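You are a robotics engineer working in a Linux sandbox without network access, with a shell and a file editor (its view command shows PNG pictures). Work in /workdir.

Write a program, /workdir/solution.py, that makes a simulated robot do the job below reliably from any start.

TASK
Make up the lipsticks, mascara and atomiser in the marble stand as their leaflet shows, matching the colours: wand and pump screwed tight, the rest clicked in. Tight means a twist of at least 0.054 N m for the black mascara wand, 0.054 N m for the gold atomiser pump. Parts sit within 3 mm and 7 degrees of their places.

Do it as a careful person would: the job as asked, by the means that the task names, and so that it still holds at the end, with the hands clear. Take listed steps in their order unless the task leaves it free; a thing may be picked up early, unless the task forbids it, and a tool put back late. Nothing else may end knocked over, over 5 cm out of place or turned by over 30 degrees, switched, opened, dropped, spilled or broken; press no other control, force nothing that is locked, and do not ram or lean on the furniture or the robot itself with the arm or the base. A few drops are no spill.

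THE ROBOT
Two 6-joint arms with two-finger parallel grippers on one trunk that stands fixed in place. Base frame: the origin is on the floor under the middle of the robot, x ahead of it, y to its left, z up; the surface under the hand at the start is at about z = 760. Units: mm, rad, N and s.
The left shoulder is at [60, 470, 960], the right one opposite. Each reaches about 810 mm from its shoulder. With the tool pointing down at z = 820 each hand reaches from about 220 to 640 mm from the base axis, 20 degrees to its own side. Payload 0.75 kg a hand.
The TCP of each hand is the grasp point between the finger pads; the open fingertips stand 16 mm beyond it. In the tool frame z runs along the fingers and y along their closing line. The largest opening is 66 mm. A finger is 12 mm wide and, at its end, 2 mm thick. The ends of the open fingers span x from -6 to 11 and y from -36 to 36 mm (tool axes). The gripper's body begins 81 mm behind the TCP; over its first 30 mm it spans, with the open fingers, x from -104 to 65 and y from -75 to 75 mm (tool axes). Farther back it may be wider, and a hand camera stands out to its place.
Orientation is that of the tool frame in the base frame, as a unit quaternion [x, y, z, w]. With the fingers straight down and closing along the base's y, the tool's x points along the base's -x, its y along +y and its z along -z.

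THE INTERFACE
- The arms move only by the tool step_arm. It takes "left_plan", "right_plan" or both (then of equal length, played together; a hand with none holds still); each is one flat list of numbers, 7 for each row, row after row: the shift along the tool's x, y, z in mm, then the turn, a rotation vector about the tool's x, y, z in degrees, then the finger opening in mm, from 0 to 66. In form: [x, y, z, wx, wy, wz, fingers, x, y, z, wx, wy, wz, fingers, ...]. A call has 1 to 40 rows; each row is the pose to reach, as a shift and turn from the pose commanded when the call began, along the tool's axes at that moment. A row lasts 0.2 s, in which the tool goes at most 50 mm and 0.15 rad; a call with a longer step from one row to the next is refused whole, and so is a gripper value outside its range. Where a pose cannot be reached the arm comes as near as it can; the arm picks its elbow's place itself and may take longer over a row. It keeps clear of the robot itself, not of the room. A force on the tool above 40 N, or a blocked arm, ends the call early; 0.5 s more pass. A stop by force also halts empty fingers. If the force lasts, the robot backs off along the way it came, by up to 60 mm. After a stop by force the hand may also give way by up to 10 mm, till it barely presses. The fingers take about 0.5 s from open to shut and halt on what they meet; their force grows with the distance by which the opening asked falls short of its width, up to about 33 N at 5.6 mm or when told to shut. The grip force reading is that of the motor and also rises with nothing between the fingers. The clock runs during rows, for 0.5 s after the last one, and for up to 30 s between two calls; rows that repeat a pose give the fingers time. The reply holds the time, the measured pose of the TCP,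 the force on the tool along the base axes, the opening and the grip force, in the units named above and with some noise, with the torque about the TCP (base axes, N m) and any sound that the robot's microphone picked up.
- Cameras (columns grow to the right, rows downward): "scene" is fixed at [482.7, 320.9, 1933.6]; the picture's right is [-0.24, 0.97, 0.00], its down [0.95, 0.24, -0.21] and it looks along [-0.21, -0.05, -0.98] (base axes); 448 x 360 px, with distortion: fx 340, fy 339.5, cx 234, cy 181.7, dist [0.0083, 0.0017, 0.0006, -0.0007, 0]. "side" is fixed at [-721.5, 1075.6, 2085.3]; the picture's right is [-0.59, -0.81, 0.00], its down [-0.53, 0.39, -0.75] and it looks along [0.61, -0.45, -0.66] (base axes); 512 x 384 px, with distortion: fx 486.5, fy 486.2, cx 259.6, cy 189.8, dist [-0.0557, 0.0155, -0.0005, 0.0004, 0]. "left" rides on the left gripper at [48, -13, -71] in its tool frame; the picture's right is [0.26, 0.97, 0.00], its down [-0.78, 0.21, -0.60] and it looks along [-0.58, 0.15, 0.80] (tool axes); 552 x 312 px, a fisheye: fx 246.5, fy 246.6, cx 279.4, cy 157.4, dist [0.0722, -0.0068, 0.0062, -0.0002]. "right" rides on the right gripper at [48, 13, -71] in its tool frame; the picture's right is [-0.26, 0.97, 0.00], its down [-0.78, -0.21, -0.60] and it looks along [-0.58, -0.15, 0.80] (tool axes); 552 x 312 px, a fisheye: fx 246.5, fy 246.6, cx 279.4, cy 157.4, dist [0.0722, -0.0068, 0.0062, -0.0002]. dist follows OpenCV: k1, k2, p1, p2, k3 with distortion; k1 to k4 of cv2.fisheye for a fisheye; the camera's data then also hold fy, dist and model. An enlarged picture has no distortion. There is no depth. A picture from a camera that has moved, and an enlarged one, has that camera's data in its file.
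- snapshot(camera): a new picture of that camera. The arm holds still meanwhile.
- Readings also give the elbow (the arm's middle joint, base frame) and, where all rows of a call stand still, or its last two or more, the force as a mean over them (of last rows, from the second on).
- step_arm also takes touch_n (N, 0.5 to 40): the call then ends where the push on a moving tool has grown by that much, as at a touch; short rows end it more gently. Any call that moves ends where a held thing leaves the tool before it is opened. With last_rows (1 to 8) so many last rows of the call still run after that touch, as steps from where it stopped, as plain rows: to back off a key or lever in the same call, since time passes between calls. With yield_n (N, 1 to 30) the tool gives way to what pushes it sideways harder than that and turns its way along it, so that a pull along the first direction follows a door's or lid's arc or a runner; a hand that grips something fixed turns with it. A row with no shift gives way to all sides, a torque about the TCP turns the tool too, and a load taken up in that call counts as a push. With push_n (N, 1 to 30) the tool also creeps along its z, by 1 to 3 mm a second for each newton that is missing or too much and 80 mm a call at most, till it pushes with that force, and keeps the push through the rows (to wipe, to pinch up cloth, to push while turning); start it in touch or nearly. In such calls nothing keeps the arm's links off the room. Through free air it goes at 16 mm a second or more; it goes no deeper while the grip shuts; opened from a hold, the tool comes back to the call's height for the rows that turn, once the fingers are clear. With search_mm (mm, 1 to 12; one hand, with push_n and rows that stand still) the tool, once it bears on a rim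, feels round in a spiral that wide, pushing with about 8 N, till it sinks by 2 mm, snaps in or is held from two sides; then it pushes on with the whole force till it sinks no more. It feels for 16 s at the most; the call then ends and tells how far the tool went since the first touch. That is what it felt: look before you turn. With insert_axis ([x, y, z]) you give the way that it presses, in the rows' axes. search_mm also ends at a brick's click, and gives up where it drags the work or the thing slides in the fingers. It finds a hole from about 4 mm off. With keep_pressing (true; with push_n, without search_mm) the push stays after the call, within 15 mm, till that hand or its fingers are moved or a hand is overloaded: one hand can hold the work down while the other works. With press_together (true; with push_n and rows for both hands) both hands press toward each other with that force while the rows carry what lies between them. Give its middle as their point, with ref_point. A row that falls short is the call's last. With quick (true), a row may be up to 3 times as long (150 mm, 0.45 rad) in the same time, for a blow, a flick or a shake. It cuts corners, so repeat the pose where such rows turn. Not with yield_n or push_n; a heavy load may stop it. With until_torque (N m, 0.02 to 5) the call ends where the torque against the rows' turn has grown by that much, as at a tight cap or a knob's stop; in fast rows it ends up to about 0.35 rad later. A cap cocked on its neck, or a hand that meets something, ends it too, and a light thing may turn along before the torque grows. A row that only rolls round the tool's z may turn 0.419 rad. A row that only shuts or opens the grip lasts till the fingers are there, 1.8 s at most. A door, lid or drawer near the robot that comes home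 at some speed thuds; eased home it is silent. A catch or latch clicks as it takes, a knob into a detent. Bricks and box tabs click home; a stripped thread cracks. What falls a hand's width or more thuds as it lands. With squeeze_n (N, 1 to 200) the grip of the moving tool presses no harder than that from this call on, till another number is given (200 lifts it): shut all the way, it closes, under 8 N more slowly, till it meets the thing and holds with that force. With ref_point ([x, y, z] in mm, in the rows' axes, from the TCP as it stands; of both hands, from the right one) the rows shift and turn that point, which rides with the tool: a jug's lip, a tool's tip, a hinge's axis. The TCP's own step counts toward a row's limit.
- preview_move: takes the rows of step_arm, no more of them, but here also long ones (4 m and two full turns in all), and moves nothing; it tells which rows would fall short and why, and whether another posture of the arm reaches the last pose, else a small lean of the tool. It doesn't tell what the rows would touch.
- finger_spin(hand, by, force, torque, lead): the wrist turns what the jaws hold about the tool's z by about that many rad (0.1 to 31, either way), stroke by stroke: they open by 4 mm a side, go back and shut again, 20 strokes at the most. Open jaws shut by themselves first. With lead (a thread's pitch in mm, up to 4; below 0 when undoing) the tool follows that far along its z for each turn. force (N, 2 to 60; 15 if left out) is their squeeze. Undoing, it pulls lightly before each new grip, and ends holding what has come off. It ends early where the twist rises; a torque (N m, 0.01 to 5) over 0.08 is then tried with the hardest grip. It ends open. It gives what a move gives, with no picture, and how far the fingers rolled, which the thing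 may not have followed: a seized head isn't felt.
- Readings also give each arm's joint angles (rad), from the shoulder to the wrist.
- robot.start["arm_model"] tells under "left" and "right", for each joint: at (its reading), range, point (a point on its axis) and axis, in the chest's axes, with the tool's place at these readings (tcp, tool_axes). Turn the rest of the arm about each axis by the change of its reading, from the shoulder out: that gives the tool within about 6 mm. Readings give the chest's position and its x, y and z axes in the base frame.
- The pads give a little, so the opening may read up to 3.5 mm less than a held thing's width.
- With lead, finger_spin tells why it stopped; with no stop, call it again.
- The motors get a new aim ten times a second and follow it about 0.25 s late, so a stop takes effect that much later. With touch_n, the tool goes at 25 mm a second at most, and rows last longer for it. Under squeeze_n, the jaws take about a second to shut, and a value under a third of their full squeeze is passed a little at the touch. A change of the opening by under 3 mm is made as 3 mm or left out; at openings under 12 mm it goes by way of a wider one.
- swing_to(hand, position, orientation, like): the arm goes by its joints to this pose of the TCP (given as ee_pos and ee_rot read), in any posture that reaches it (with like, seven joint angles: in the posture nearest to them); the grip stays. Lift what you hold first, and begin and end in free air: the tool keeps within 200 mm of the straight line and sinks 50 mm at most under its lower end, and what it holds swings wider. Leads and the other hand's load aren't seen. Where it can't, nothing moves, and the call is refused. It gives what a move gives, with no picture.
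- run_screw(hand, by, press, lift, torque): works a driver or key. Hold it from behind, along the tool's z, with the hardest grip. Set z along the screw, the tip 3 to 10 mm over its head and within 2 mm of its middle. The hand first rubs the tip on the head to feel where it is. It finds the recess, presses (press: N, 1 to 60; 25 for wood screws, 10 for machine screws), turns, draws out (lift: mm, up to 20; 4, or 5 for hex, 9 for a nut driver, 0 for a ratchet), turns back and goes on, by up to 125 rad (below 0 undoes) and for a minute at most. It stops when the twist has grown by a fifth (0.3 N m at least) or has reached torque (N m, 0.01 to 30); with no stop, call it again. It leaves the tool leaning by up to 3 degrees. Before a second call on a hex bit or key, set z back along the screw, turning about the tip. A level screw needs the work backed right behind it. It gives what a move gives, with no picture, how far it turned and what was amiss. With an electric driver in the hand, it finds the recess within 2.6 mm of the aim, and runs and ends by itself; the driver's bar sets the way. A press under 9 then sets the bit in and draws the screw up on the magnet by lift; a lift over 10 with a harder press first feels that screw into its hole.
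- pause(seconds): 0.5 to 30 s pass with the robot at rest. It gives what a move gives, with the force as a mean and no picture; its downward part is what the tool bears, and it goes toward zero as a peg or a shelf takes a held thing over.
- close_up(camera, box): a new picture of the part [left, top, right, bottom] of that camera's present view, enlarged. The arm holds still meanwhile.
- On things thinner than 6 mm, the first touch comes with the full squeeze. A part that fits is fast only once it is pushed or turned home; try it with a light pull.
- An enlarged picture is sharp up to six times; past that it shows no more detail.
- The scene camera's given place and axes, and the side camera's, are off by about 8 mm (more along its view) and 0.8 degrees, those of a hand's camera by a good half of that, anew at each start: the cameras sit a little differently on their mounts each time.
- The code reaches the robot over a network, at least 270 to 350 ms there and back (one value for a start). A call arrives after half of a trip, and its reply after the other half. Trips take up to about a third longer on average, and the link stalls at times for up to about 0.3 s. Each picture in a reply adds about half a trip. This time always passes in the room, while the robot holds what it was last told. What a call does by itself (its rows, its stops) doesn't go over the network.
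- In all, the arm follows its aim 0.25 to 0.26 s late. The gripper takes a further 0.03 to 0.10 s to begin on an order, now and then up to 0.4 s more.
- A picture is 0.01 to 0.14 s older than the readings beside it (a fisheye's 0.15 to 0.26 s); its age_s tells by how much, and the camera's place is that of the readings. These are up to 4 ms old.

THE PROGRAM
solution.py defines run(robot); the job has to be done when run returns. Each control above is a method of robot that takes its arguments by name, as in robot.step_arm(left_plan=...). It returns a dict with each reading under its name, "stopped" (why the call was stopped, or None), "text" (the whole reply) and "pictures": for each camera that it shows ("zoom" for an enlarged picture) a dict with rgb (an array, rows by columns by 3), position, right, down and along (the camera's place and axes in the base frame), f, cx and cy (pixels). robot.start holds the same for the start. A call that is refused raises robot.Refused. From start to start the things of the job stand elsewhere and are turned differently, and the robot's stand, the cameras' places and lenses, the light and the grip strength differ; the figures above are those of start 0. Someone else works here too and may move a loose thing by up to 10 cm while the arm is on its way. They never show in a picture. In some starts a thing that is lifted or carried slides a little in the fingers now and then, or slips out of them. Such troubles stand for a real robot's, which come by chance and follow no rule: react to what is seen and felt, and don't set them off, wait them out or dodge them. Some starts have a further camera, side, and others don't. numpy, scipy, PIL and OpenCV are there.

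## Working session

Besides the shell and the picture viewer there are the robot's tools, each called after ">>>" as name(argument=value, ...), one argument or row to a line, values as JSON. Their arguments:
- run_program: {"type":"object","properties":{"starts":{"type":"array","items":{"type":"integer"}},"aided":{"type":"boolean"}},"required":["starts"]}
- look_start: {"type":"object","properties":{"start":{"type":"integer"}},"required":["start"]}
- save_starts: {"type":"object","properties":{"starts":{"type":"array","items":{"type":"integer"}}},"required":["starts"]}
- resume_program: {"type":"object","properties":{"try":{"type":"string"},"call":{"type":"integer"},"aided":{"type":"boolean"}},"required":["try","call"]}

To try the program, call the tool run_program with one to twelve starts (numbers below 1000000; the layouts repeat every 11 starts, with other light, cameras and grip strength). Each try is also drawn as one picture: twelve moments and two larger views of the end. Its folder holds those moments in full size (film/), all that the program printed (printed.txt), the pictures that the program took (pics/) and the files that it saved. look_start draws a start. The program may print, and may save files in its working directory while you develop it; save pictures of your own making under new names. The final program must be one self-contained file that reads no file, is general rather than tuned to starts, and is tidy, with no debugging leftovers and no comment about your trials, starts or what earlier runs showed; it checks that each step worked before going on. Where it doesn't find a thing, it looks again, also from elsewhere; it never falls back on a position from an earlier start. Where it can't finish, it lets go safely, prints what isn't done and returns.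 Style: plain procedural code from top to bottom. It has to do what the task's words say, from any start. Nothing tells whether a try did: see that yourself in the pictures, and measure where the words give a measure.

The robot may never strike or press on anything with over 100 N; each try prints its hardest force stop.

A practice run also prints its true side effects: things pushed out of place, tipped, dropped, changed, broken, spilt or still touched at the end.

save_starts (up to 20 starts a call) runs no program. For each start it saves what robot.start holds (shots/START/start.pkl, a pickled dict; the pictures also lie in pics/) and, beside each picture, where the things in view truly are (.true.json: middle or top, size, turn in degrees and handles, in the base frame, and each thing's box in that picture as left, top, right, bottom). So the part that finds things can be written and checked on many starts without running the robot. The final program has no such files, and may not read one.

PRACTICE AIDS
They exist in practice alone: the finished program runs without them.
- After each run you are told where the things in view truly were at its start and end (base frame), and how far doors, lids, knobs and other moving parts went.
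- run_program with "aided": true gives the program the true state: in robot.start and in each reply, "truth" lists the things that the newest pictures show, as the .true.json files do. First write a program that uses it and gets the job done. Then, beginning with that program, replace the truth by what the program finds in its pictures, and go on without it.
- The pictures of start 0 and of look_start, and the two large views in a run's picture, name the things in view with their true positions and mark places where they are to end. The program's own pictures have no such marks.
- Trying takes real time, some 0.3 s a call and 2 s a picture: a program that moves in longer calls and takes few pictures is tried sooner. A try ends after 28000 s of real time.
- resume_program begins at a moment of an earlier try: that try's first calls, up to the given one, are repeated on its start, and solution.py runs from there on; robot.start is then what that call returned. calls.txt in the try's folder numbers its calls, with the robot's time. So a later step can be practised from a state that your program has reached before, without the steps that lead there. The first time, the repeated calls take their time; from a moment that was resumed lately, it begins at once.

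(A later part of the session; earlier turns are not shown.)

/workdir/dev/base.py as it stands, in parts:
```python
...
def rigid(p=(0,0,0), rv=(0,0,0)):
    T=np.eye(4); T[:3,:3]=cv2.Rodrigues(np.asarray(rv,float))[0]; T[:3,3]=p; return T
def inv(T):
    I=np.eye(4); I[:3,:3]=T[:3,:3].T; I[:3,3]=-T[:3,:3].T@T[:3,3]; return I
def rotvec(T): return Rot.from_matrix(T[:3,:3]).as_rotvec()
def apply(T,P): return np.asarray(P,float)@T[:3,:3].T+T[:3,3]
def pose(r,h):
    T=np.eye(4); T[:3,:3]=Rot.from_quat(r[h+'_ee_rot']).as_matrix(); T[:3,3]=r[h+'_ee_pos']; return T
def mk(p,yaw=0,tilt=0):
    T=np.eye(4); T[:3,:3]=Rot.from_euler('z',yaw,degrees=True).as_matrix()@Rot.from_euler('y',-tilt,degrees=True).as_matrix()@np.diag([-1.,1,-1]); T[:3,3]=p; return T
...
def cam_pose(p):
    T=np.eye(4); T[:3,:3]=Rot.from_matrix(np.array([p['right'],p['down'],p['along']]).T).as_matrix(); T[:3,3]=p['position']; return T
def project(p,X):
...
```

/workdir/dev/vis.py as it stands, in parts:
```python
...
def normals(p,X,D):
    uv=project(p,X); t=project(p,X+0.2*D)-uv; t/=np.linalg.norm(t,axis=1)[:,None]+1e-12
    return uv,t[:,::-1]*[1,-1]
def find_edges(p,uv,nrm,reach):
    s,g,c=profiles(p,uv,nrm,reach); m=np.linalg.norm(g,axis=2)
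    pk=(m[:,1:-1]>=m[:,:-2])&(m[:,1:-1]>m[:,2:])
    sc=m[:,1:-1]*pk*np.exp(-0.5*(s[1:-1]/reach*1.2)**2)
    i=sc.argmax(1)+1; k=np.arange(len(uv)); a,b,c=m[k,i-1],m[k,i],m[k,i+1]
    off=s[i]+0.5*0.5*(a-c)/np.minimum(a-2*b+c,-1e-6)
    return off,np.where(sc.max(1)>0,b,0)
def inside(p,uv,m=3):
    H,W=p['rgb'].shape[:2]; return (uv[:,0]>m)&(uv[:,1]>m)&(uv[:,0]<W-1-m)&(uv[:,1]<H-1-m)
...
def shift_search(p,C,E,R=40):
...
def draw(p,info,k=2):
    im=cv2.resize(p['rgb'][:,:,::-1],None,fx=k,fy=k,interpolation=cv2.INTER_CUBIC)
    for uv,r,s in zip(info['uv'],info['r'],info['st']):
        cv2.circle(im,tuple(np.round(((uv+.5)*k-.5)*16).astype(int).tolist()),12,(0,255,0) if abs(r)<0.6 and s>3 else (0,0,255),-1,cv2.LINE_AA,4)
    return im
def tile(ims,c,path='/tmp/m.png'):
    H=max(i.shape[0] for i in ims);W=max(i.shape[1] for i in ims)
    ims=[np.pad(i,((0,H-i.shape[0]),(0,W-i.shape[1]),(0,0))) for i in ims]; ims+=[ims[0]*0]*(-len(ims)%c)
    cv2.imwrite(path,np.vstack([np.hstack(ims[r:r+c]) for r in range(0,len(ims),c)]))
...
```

View /tmp/m.png

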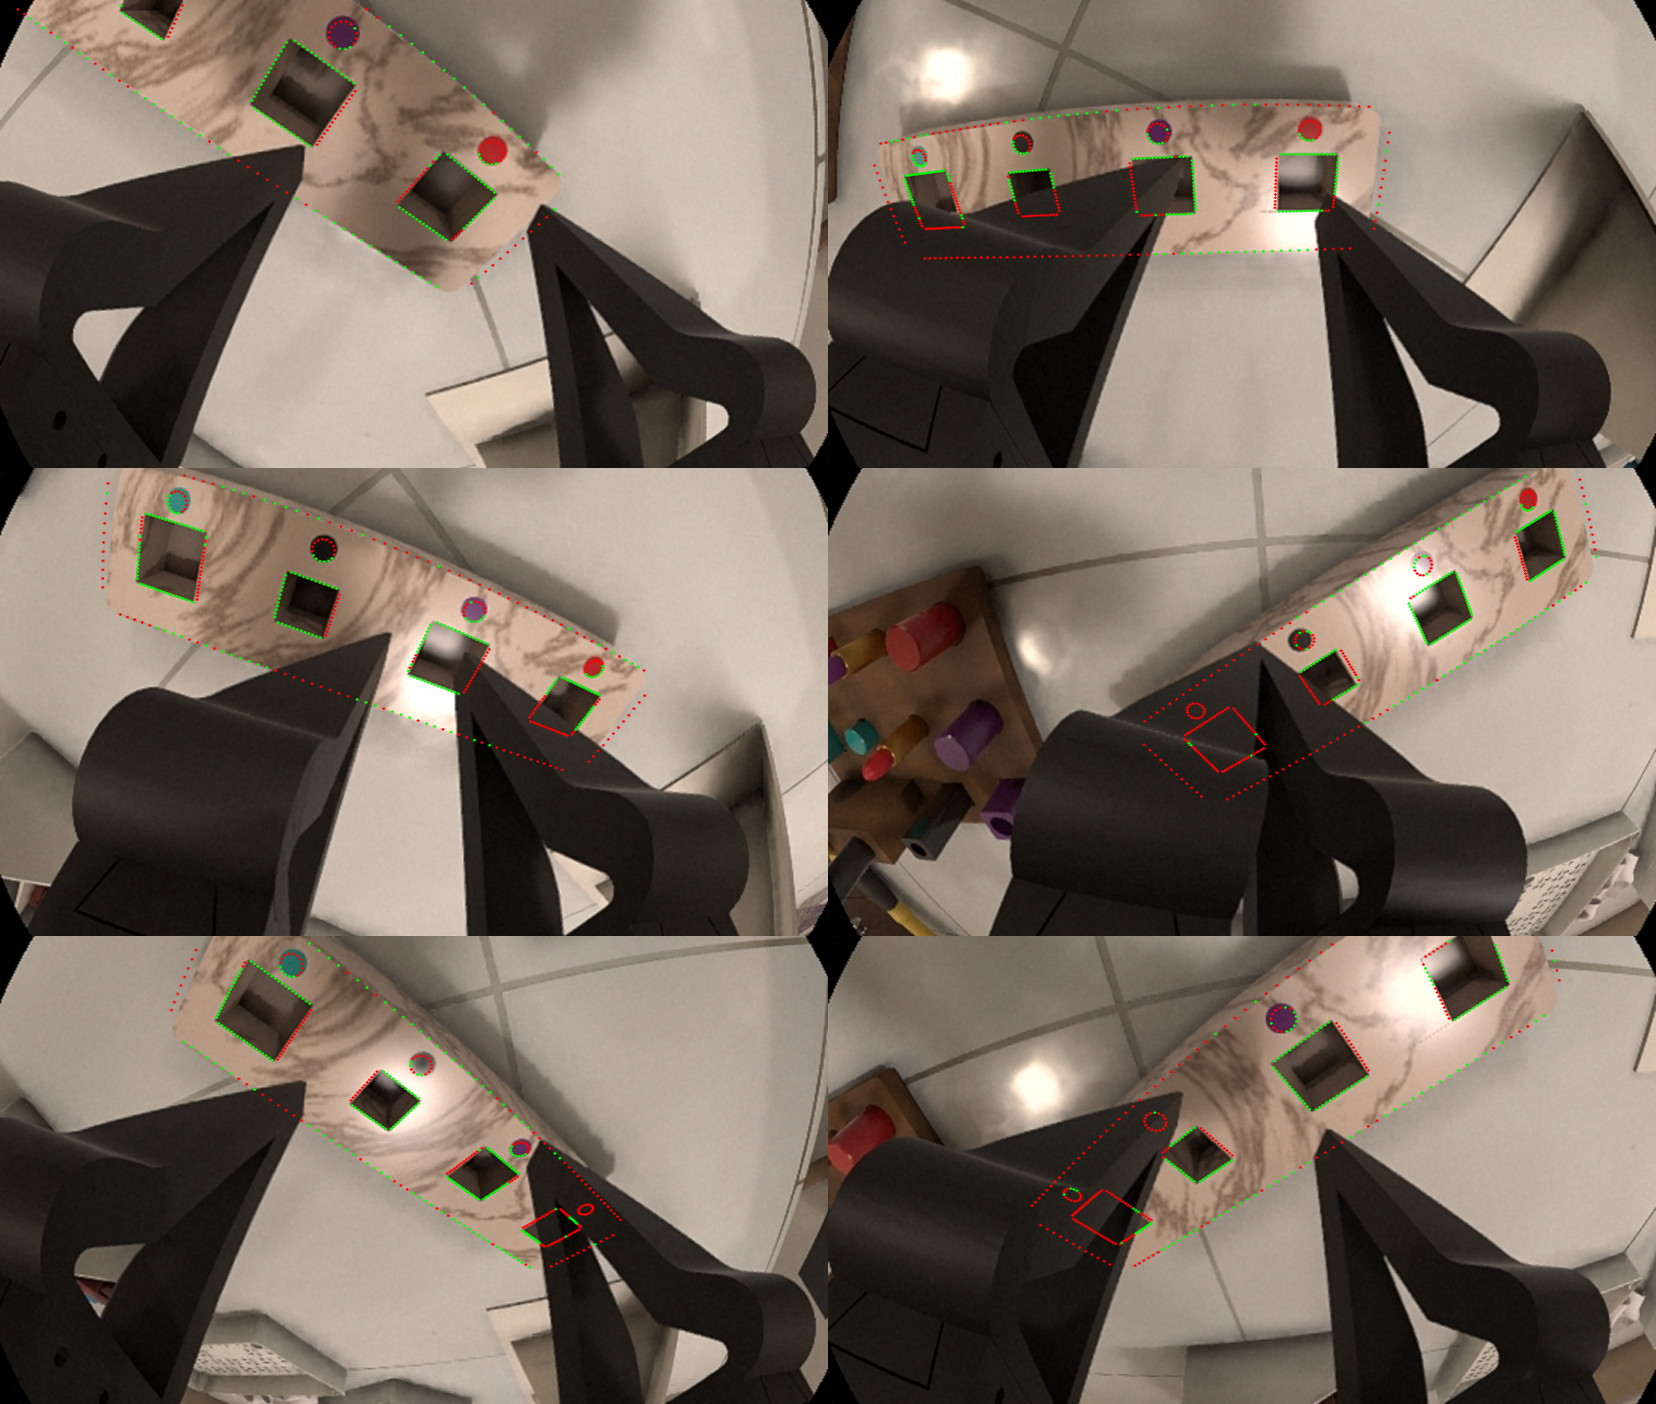

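```bash
cd /workdir/dev && cat > e2.py <<'EOF'
def run(robot):
    log=[('start',robot.start,None)]
    try: run2(robot,log)
    finally: pickle.dump(log,open('log.pkl','wb'))
def run2(robot,log):
    S=robot.start
    cmd={}
    def swing(h,T):
        r=robot.swing_to(hand=h,position=T[:3,3].tolist(),orientation=Rot.from_matrix(T[:3,:3]).as_quat().tolist()); cmd[h]=T; log.append(('swing',r,(h,T))); return r
    def grip(g): robot.step_arm(left_plan=[0,0,0,0,0,0,g]*2,right_plan=[0,0,0,0,0,0,g]*2)
    def snap(h): log.append(('snap',robot.snapshot(camera=h),(h,cmd.get(h))))
    def zoom(h,b): log.append(('zoom',robot.close_up(camera=h,box=b),(h,cmd.get(h))))
    def zoom_at(h,X,size):
        p=robot.snapshot(camera=h)['pictures'][h]; c=apply(inv(cam_pose(p)),X); u=project(p,c); s=p['f']*size/np.linalg.norm(c)
        zoom(h,[int(max(0,u[0]-s)),int(max(0,u[1]-s*.8)),int(u[0]+s),int(u[1]+s*.8)])
    swing('left',mk([400,330,900],0)); swing('right',mk([400,-290,900],0))
    for g in (66,45,24,10):
        grip(g); snap('left'); snap('right')
        if g==24: zoom('left',[210,100,350,220]); zoom('right',[210,100,350,220])
    grip(40)
    swing('left',mk([370,150,920],0)); swing('right',mk([370,-130,920],90))
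    zoom_at('scene',[370,150,1000],150); zoom_at('scene',[370,-130,1000],150)
    zoom_at('scene',[370,150,945],60); zoom_at('scene',[370,-130,945],60)
    swing('left',mk([370,150,920],40)); swing('right',mk([370,-130,920],-60))
    zoom_at('scene',[370,150,1000],150); zoom_at('scene',[370,-130,1000],150)
    zoom_at('scene',[370,150,945],60); zoom_at('scene',[370,-130,945],60)
EOF
cat base.py e2.py > ../solution.py
```

```text
(no output)
```

>>> run_program(
  starts=[1,4],
  aided=true,
)

```text
start 1: the program ran to its end; ended at 34 s after 37 calls; force stops 0; side effects: none; picture: runs/007_start1/film.png
truly, at the start (base frame, mm): marble stand middle [422.0, 166.0, 777.0], turned -68.0 degrees; red lipstick case middle [354.0, -137.0, 784.0], turned -82.0 degrees; purple lipstick case middle [452.0, -6.0, 784.0], turned -82.0 degrees; black mascara barrel middle [460.0, -63.0, 795.0], turned -82.0 degrees; teal atomiser flask middle [419.0, -186.0, 796.0], turned -82.0 degrees; red lipstick refill middle [403.0, -71.0, 795.0], turned -82.0 degrees; purple lipstick refill middle [345.0, -79.0, 795.0], turned -82.0 degrees; red lipstick cover middle [337.0, -22.0, 786.0], turned -82.0 degrees; purple lipstick cover middle [395.0, -14.0, 786.0], turned -82.0 degrees; white mascara neck middle [362.0, -194.0, 775.0], turned -82.0 degrees; black mascara wand middle [468.0, -120.0, 825.0], turned -82.0 degrees; gold atomiser pump middle [477.0, -178.0, 820.0], turned -82.0 degrees; teal atomiser cover middle [411.0, -129.0, 776.0], turned -82.0 degrees; refill block middle [409.0, -100.0, 794.0], turned -82.0 degrees
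truly, at the end (base frame, mm): marble stand middle [422.0, 166.0, 777.0], turned -68.0 degrees; red lipstick case middle [354.0, -137.0, 784.0], turned -82.0 degrees; purple lipstick case middle [452.0, -6.0, 784.0], turned -82.0 degrees; black mascara barrel middle [460.0, -63.0, 795.0], turned -82.0 degrees; teal atomiser flask middle [419.0, -186.0, 796.0], turned -82.0 degrees; red lipstick refill middle [403.0, -71.0, 795.0], turned -82.0 degrees; purple lipstick refill middle [345.0, -79.0, 795.0], turned -82.0 degrees; red lipstick cover middle [337.0, -22.0, 786.0], turned -82.0 degrees; purple lipstick cover middle [395.0, -14.0, 786.0], turned -82.0 degrees; white mascara neck middle [362.0, -194.0, 775.0], turned -82.0 degrees; black mascara wand middle [468.0, -120.0, 825.0], turned -82.0 degrees; gold atomiser pump middle [477.0, -178.0, 820.0], turned -82.0 degrees; teal atomiser cover middle [411.0, -129.0, 776.0], turned -82.0 degrees; refill block middle [409.0, -100.0, 794.0], turned -82.0 degrees; eye pencil middle [719.0, 82.0, 835.0], turned -89.0 degrees; slim lipstick cap middle [736.0, 157.0, 828.0], turned 170.0 degrees

start 4: the program ran to its end; ended at 33 s after 37 calls; force stops 0; side effects: none; picture: runs/007_start4/film.png
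truly, at the start (base frame, mm): marble stand middle [458.0, 171.0, 777.0], turned -83.0 degrees; red lipstick case middle [317.0, -118.0, 784.0], turned -94.0 degrees; purple lipstick case middle [441.0, -10.0, 784.0], turned -94.0 degrees; black mascara barrel middle [437.0, -68.0, 795.0], turned -94.0 degrees; teal atomiser flask middle [371.0, -180.0, 796.0], turned -94.0 degrees; red lipstick refill middle [379.0, -64.0, 795.0], turned -94.0 degrees; purple lipstick refill middle [321.0, -60.0, 795.0], turned -94.0 degrees; red lipstick cover middle [325.0, -3.0, 786.0], turned -94.0 degrees; purple lipstick cover middle [383.0, -6.0, 786.0], turned -94.0 degrees; white mascara neck middle [313.0, -176.0, 775.0], turned -94.0 degrees; black mascara wand middle [433.0, -126.0, 825.0], turned -94.0 degrees; gold atomiser pump middle [429.0, -184.0, 820.0], turned -94.0 degrees; teal atomiser cover middle [375.0, -122.0, 776.0], turned -94.0 degrees; refill block middle [379.0, -93.0, 794.0], turned -94.0 degrees
truly, at the end (base frame, mm): marble stand middle [458.0, 171.0, 777.0], turned -83.0 degrees; red lipstick case middle [317.0, -118.0, 784.0], turned -94.0 degrees; purple lipstick case middle [441.0, -10.0, 784.0], turned -94.0 degrees; black mascara barrel middle [437.0, -68.0, 795.0], turned -94.0 degrees; teal atomiser flask middle [371.0, -180.0, 796.0], turned -94.0 degrees; red lipstick refill middle [379.0, -64.0, 795.0], turned -94.0 degrees; purple lipstick refill middle [321.0, -60.0, 795.0], turned -94.0 degrees; red lipstick cover middle [325.0, -3.0, 786.0], turned -94.0 degrees; purple lipstick cover middle [383.0, -6.0, 786.0], turned -94.0 degrees; white mascara neck middle [313.0, -176.0, 775.0], turned -94.0 degrees; black mascara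 wand middle [433.0, -126.0, 825.0], turned -94.0 degrees; gold atomiser pump middle [429.0, -184.0, 820.0], turned -94.0 degrees; teal atomiser cover middle [375.0, -122.0, 776.0], turned -94.0 degrees; refill block middle [379.0, -93.0, 794.0], turned -94.0 degrees; eye pencil middle [719.0, 82.0, 835.0], turned -89.0 degrees; make-up set leaflet middle [476.0, 565.0, 893.0], turned -77.0 degrees
```

```bash
cd /workdir/dev && ls ../runs; cat > a3.py <<'EOF'
from vis import *
log=pickle.load(open('../runs/007_start1/log.pkl','rb'))
g=lambda p: np.uint8(255*(p['rgb'][:,:,::-1]/255.)**0.55)
Z=[l for l in log if l[0]=='zoom']
for l in Z: print({k:v for k,v in l[1]['pictures']['zoom'].items() if k!='rgb'},l[1]['pictures']['zoom']['rgb'].shape) if l[2][0]!='scene' else 0
tile([g(l[1]['pictures']['zoom']) for l in Z[2:]+Z[:2]],4)
EOF
python3 a3.py
```

```text
002_start1
003_start5
004_start1
005_start1
005_start2
006_start1
006_start2
006_start3
007_start1
007_start4
{'position': array([351.2, 318.5, 963.7]), 'right': array([-0.252,  0.968,  0.014]), 'down': array([0.791, 0.197, 0.579]), 'along': array([ 0.558,  0.157, -0.815]), 'f': 935.3, 'cx': 273.3, 'cy': 265.1, 'age_s': 0.231} (552, 552, 3)
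{'position': array([ 350.7, -275.8,  967.1]), 'right': array([ 0.254,  0.967, -0.009]), 'down': array([ 0.782, -0.2  ,  0.59 ]), 'along': array([ 0.569, -0.157, -0.807]), 'f': 935.3, 'cx': 273.3, 'cy': 265.1, 'age_s': 0.195} (552, 552, 3)
```

View /tmp/m.png

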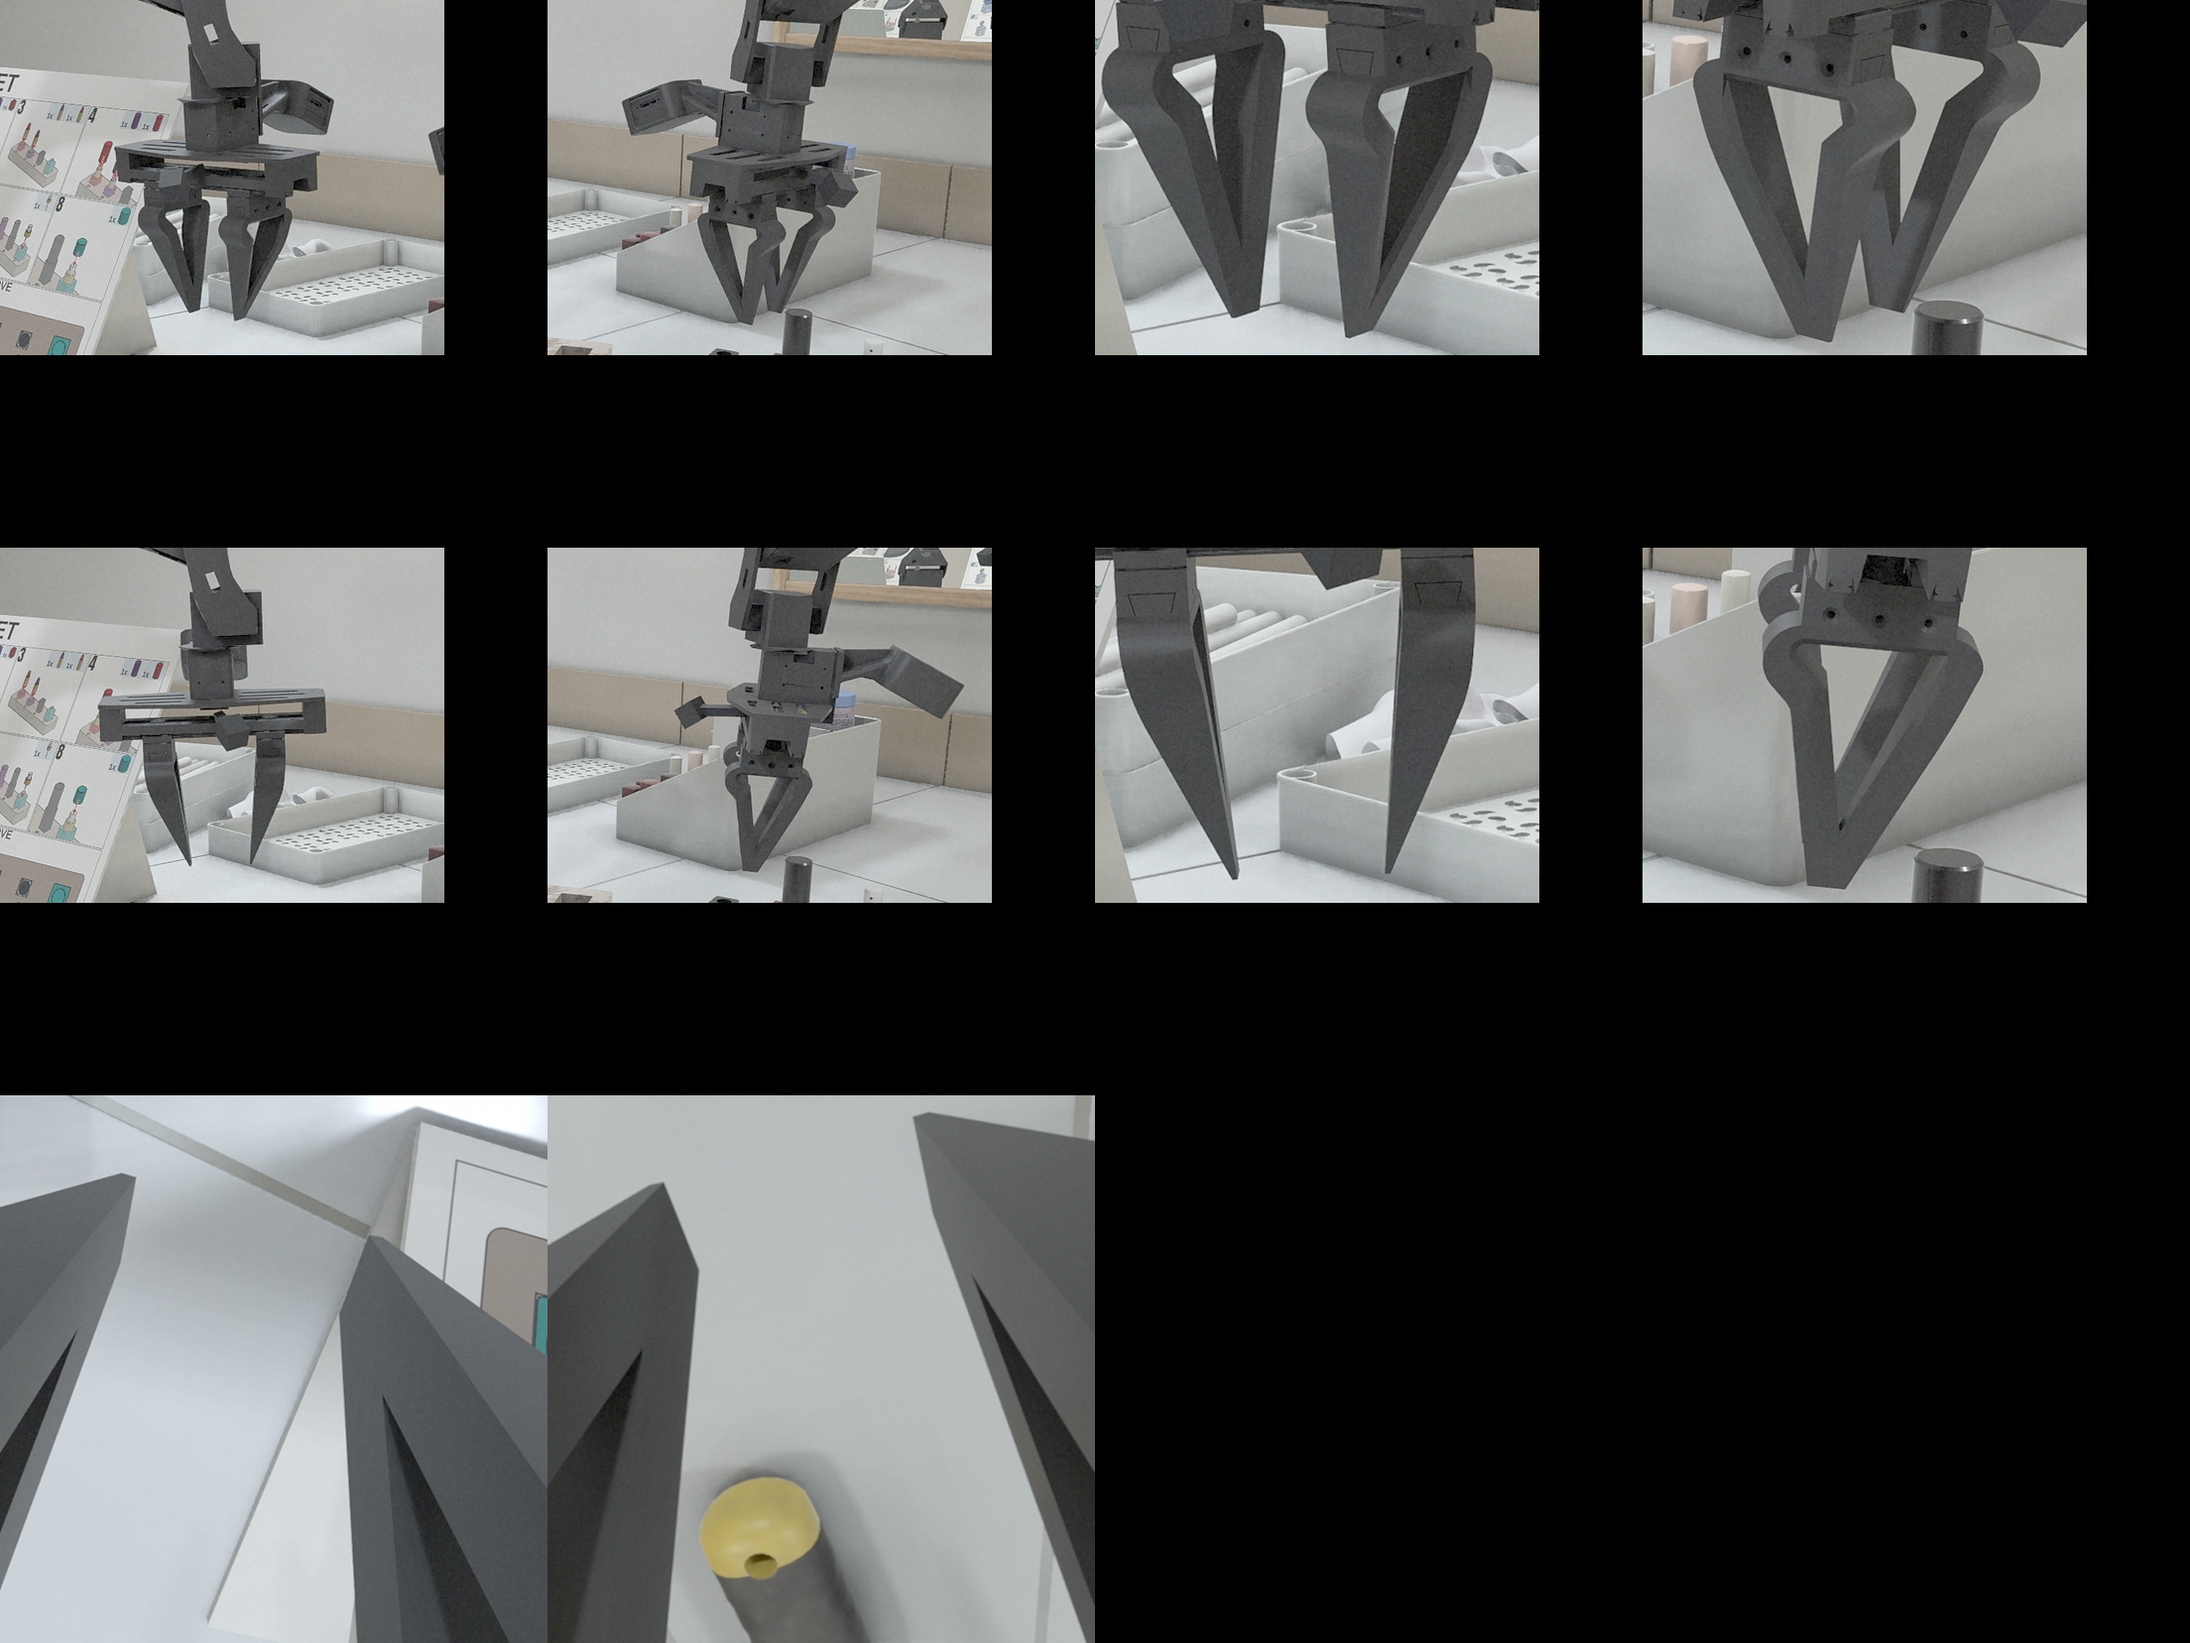

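```bash
cd /workdir/dev && cat > a4.py <<'EOF'
from vis import *
from scipy.optimize import least_squares
import glob
def segn(a,b,n,t0=0,t1=1):
    a=np.array(a,float);b=np.array(b,float);L=np.linalg.norm(b-a)
    return np.hstack([a+(b-a)*(t0+(t1-t0)*(np.arange(n)+.5)/n)[:,None],np.tile((b-a)/L,(n,1))])
def finger(th,gap):
    x1,x2,y0,t,bx,by,fx,fy,z,gs=th; out=[]
    for s in (1,-1):
        g=gap/2*gs+y0
        out+=[segn((x1,s*g,z),(x2,s*g,z),10,.1,.9),segn((x2,s*g,z),(x2+bx,s*(g+by),z-50),20,.03,.8),segn((x1,s*(g+t),z),(x1+fx,s*(g+t+fy),z-40),20,.03,.8)]
    return np.vstack(out)
sets={}
for f in glob.glob('../runs/007*/log.pkl')+glob.glob('../runs/006*/log.pkl'):
    st=f.split('start')[1].split('/')[0]
    for tag,r,c in pickle.load(open(f,'rb')):
        if tag=='snap' and c[0] in ('left','right') and (r[c[0]+'_finger_gap']>15) and len(sets.get((st,c[0]),[]))<8 and ('007' in f or c[0]=='left'):
            h=c[0]; p=r['pictures'][h]; sets.setdefault((st,h),[]).append((p,inv(cam_pose(p))@pose(r,h),r[h+'_finger_gap']))
for i in range(20):
    r=pickle.load(open(f'../shots/{i}/start.pkl','rb'))
    for h in ('left','right'):
        p=r['pictures'][h]
        if (str(i),h) not in sets: sets[(str(i),h)]=[(p,inv(cam_pose(p))@pose(r,h),r[h+'_finger_gap'])]
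nom={h:[C for k,v in sets.items() if k[1]==h for p,C,g in v] for h in ('left','right')}
for h in nom:
    T=np.eye(4); T[:3,:3]=Rot.from_matrix([C[:3,:3] for C in nom[h]]).mean().as_matrix(); T[:3,3]=np.mean([C[:3,3] for C in nom[h]],0); nom[h]=T; print(h,inv(T)); print(rotvec(inv(T)).round(5).tolist())
th=np.array([6,-6,0,1.5,-25,2,10,15,16,1.]); keys=list(sets); X={k:np.zeros(6) for k in keys}
print([(v[0][0]['f'],v[0][0]['cx']) for v in sets.values()][:12])
for k in keys:
    p,_,g=sets[k][0]; C,s=shift_search(p,nom[k[1]],finger(th,g),16)
    d=apply(C,[0,0,16])-apply(nom[k[1]],[0,0,16]); X[k][:3]=d
for reach in (10,8,6,4,3,2,2):
    Js=[];rs=[]
    for i,k in enumerate(keys):
        for p,_,g in sets[k]:
            def uvs(th,x): return project(p,apply(rigid(x[:3],x[3:])@nom[k[1]],finger(th,g)[:,:3]))
            C=rigid(X[k][:3],X[k][3:])@nom[k[1]]; E=finger(th,g); uv,n=normals(p,apply(C,E[:,:3]),E[:,3:]@C[:3,:3].T)
            off,st=find_edges(p,uv,n,reach); w=np.clip(st/10,0,1)*inside(p,uv)/(1+(off/(0.4*reach))**2)
            J=np.zeros((len(uv),len(th)+6*len(keys)))
            for j in range(len(th)): J[:,j]=((uvs(th+1e-4*np.eye(len(th))[j],X[k])-uv)*n).sum(1)/1e-4
            for j in range(6): J[:,len(th)+6*i+j]=((uvs(th,X[k]+1e-5*np.eye(6)[j])-uv)*n).sum(1)/1e-5
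            Js.append(J*w[:,None]); rs.append(off*w)
    J=np.vstack(Js); r=np.concatenate(rs)
    pw=np.r_[np.ones(len(th))*0.01,np.tile([1/2.5]*3+[1/0.005]*3,len(keys))]; x0=np.r_[th*0,np.concatenate([X[k] for k in keys])]
    d=np.linalg.solve(J.T@J+np.diag(pw**2),J.T@r-pw**2*x0)
    th+=d[:len(th)]
    for i,k in enumerate(keys): X[k]+=d[len(th)+6*i:len(th)+6*i+6]
    print(reach,th,np.std(r))
XX=np.array([X[k] for k in keys]); print(XX.mean(0),XX[:,:3].std(0),np.degrees(XX[:,3:].std(0))); print(XX[:8])
ims=[]
for k in keys[:3]+keys[-3:]:
    p,_,g=sets[k][-1]; C=rigid(X[k][:3],X[k][3:])@nom[k[1]]; E=finger(th,g); uv,n=normals(p,apply(C,E[:,:3]),E[:,3:]@C[:3,:3].T); off,st=find_edges(p,uv,n,2)
    ims.append(draw(p,dict(uv=uv,r=off,st=st),1.5))
tile(ims,2)
EOF
python3 a4.py
```

```text
Traceback (most recent call last):
  File "/workdir/dev/a4.py", line 17, in <module>
    if tag=='snap' and c[0] in ('left','right') and (r[c[0]+'_finger_gap']>15) and len(sets.get((st,c[0]),[]))<8 and ('007' in f or c[0]=='left'):
                                                     ~^^^^^^^^^^^^^^^^^^^^
KeyError: 'left_finger_gap'
```

View /tmp/m.png

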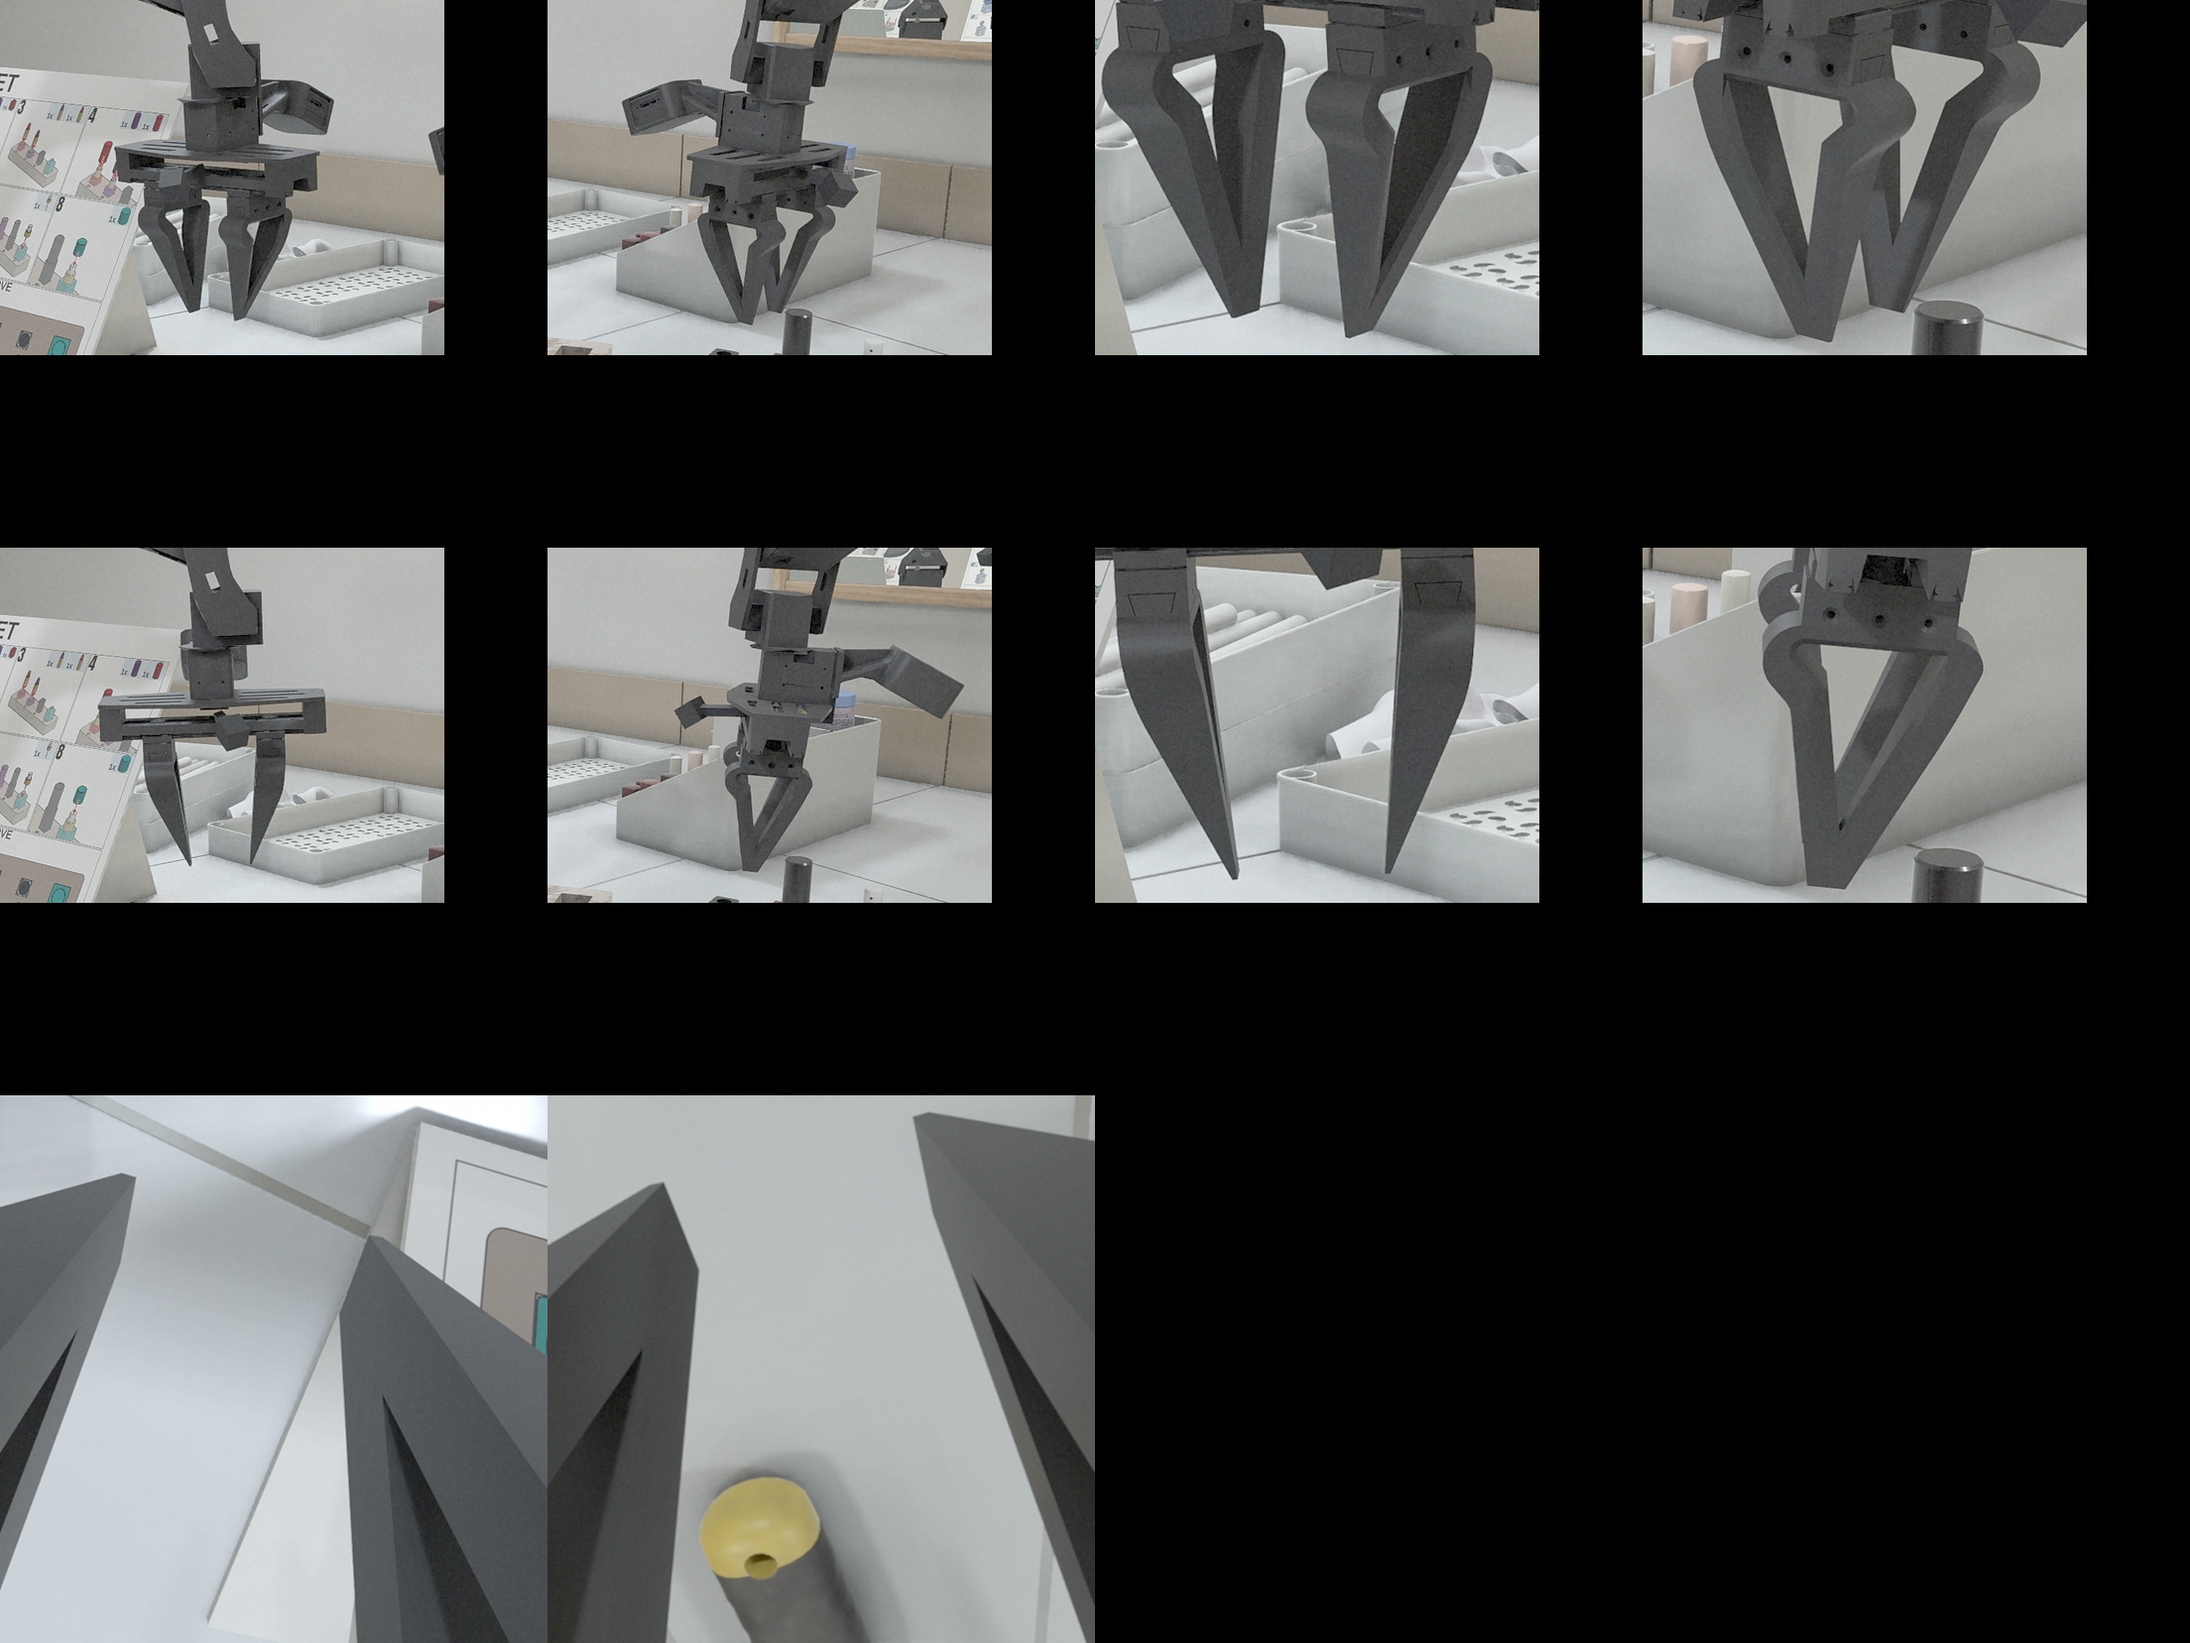

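```bash
cd /workdir/dev && python3 - <<'EOF'
s=open('a4.py').read()
a=s.index("for f in glob"); b=s.index("for i in range(20)")
s=s[:a]+'''for f in glob.glob('../runs/007*/log.pkl')+glob.glob('../runs/006*/log.pkl'):
    st=f.split('start')[1].split('/')[0]; k=0
    for tag,r,c in pickle.load(open(f,'rb')):
        if 'left_ee_pos' in r: last=r
        if tag=='snap' and c[0] in ('left','right'):
            h=c[0]; g=last[h+'_finger_gap']
            if '007' in f: g=[66,45,24,10][k//2]; k+=1
            if g>15 and len(sets.get((st,h),[]))<8 and ('007' in f or h=='left'):
                p=r['pictures'][h]; sets.setdefault((st,h),[]).append((p,inv(cam_pose(p))@pose(last,h),g))
'''+s[b:]
s=s.replace("th=np.array([6,-6,0,1.5,-25,2,10,15,16,1.])","th=np.array([6,-6,0,1.5,-25,3,6,17,16,1.])")
open('a4.py','w').write(s)
EOF
python3 a4.py
```

```text
left [[  0.256  -0.776  -0.577  47.965]
 [  0.967   0.206   0.153 -12.151]
 [ -0.     -0.597   0.802 -71.468]
 [  0.      0.      0.      1.   ]]
[-0.54389, -0.41849, 1.26399]
right [[ -0.256  -0.776  -0.577  48.197]
 [  0.967  -0.206  -0.153  13.012]
 [ -0.     -0.597   0.803 -71.048]
 [  0.      0.      0.      1.   ]]
[-0.4481, -0.58219, 1.75962]
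[(246.5, 279.4), (246.5, 279.4), (246.5, 279.4), (246.5, 279.4), (246.5, 279.4), (246.5, 279.4), (246.5, 279.4), (246.5, 279.4), (246.5, 279.4), (246.5, 279.4), (246.5, 279.4), (246.5, 279.4)]
10 [ 12.967   4.477  -0.882   0.689 -31.131   6.033   6.769  18.264   6.569   0.896] 1.4573898137397692
8 [ 13.076   5.412  -0.93    1.005 -30.865   6.618   7.385  18.256   5.603   0.882] 1.0027890525781542
6 [ 13.438   6.068  -0.878   1.25  -29.71    6.791   7.655  18.212   4.405   0.865] 0.6953248788102135
4 [ 13.77    6.438  -0.839   1.326 -28.64    6.744   7.755  18.195   3.524   0.854] 0.44385820906466417
3 [ 13.921   6.529  -0.79    1.37  -27.707   6.636   7.787  18.159   3.14    0.849] 0.3306219938758809
2 [ 14.055   6.614  -0.728   1.38  -27.093   6.523   7.814  18.125   2.826   0.844] 0.22539766393469168
2 [ 14.041   6.523  -0.677   1.389 -26.578   6.435   7.808  18.132   2.845   0.843] 0.22062292165784556
[ 0.722 -0.399 -0.307  0.    -0.     0.001] [3.353 2.754 2.332] [0.145 0.15  0.361]
[[-4.222  2.106 -2.292  0.001 -0.014 -0.006]
 [-1.208 -1.957 -1.713  0.001 -0.003  0.008]
 [-2.282 -2.875  0.095 -0.005 -0.001  0.001]
 [ 0.528 -1.352 -2.694  0.006  0.001 -0.007]
 [-1.235  1.547 -1.998 -0.006  0.001  0.005]
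 [ 4.02   3.375 -3.647  0.002 -0.002 -0.004]
 [ 0.719  1.649  1.647 -0.002  0.001  0.005]
 [ 5.325  1.896  0.263  0.002  0.001 -0.004]]
```

```bash
cd /workdir/dev && python3 - <<'EOF'
s=open('a4.py').read()
s=s.replace("pw=np.r_[np.ones(len(th))*0.01,","pw=np.r_[np.ones(len(th)-1)*0.01,1e5,")
s=s.replace("if k[1]==h for p,C,g in v]","if k[1]==h and len(v)==1 for p,C,g in v]")
s=s.replace("for reach in (10,8,6,4,3,2,2)","for reach in (10,8,6,4,3,2,2,2,2)").replace("tile(ims,2)","tile(ims[1:5],2)")
s=s.replace("print([(v[0][0]['f'],v[0][0]['cx']) for v in sets.values()][:12])","print({(v[0][0]['f'],v[0][0]['cx']) for v in sets.values()})")
open('a4.py','w').write(s)
EOF
python3 a4.py
```

```text
left [[  0.256  -0.776  -0.577  47.886]
 [  0.967   0.206   0.153 -12.468]
 [  0.     -0.597   0.802 -71.501]
 [  0.      0.      0.      1.   ]]
[-0.54396, -0.41853, 1.2637]
right [[ -0.256  -0.776  -0.577  48.13 ]
 [  0.967  -0.206  -0.153  12.9  ]
 [ -0.     -0.597   0.803 -71.402]
 [  0.      0.      0.      1.   ]]
[-0.44845, -0.58215, 1.75987]
{(246.5, 279.4)}
10 [  8.583  -0.998  -0.805   0.874 -30.878   5.855   6.823  18.305  15.871   1.   ] 1.4483234952344963
8 [  8.245  -0.541  -0.983   1.278 -31.147   6.767   7.443  18.188  15.799   1.   ] 0.9995716371392396
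6 [  7.89   -0.84   -0.942   1.62  -29.014   6.773   7.771  17.946  16.117   1.   ] 0.6982913373240165
4 [  7.668  -1.197  -0.858   1.749 -26.974   6.527   7.918  17.823  16.388   1.   ] 0.4534625972616224
3 [  7.537  -1.494  -0.778   1.795 -25.395   6.306   7.956  17.774  16.605   1.   ] 0.33732616276713234
2 [  7.514  -1.669  -0.74    1.743 -24.371   6.157   7.93   17.842  16.653   1.   ] 0.2288868793495039
2 [  7.495  -1.835  -0.7     1.708 -23.271   5.991   7.934  17.827  16.699   1.   ] 0.22608114854164627
2 [  7.475  -1.958  -0.671   1.682 -22.357   5.856   7.94   17.802  16.736   1.   ] 0.22429743019909526
2 [  7.458  -2.069  -0.643   1.626 -21.506   5.721   7.937  17.818  16.8     1.   ] 0.22156614341860334
[ 0.599  0.013  0.    -0.    -0.     0.   ] [3.309 3.111 2.763] [0.117 0.156 0.267]
[[-3.204  2.779 -2.286  0.001 -0.012 -0.006]
 [-3.529 -1.862 -1.684  0.001 -0.006  0.005]
 [-0.932 -3.177  0.987 -0.004  0.001  0.002]
 [-2.23  -1.097 -3.07   0.005  0.003 -0.004]
 [ 0.45   2.148 -1.683 -0.006  0.002  0.005]
 [ 6.61   4.289 -4.107  0.001 -0.    -0.004]
 [ 3.051  2.297  2.659 -0.001 -0.001  0.005]
 [ 3.959  2.8    0.522  0.001  0.    -0.004]]
```

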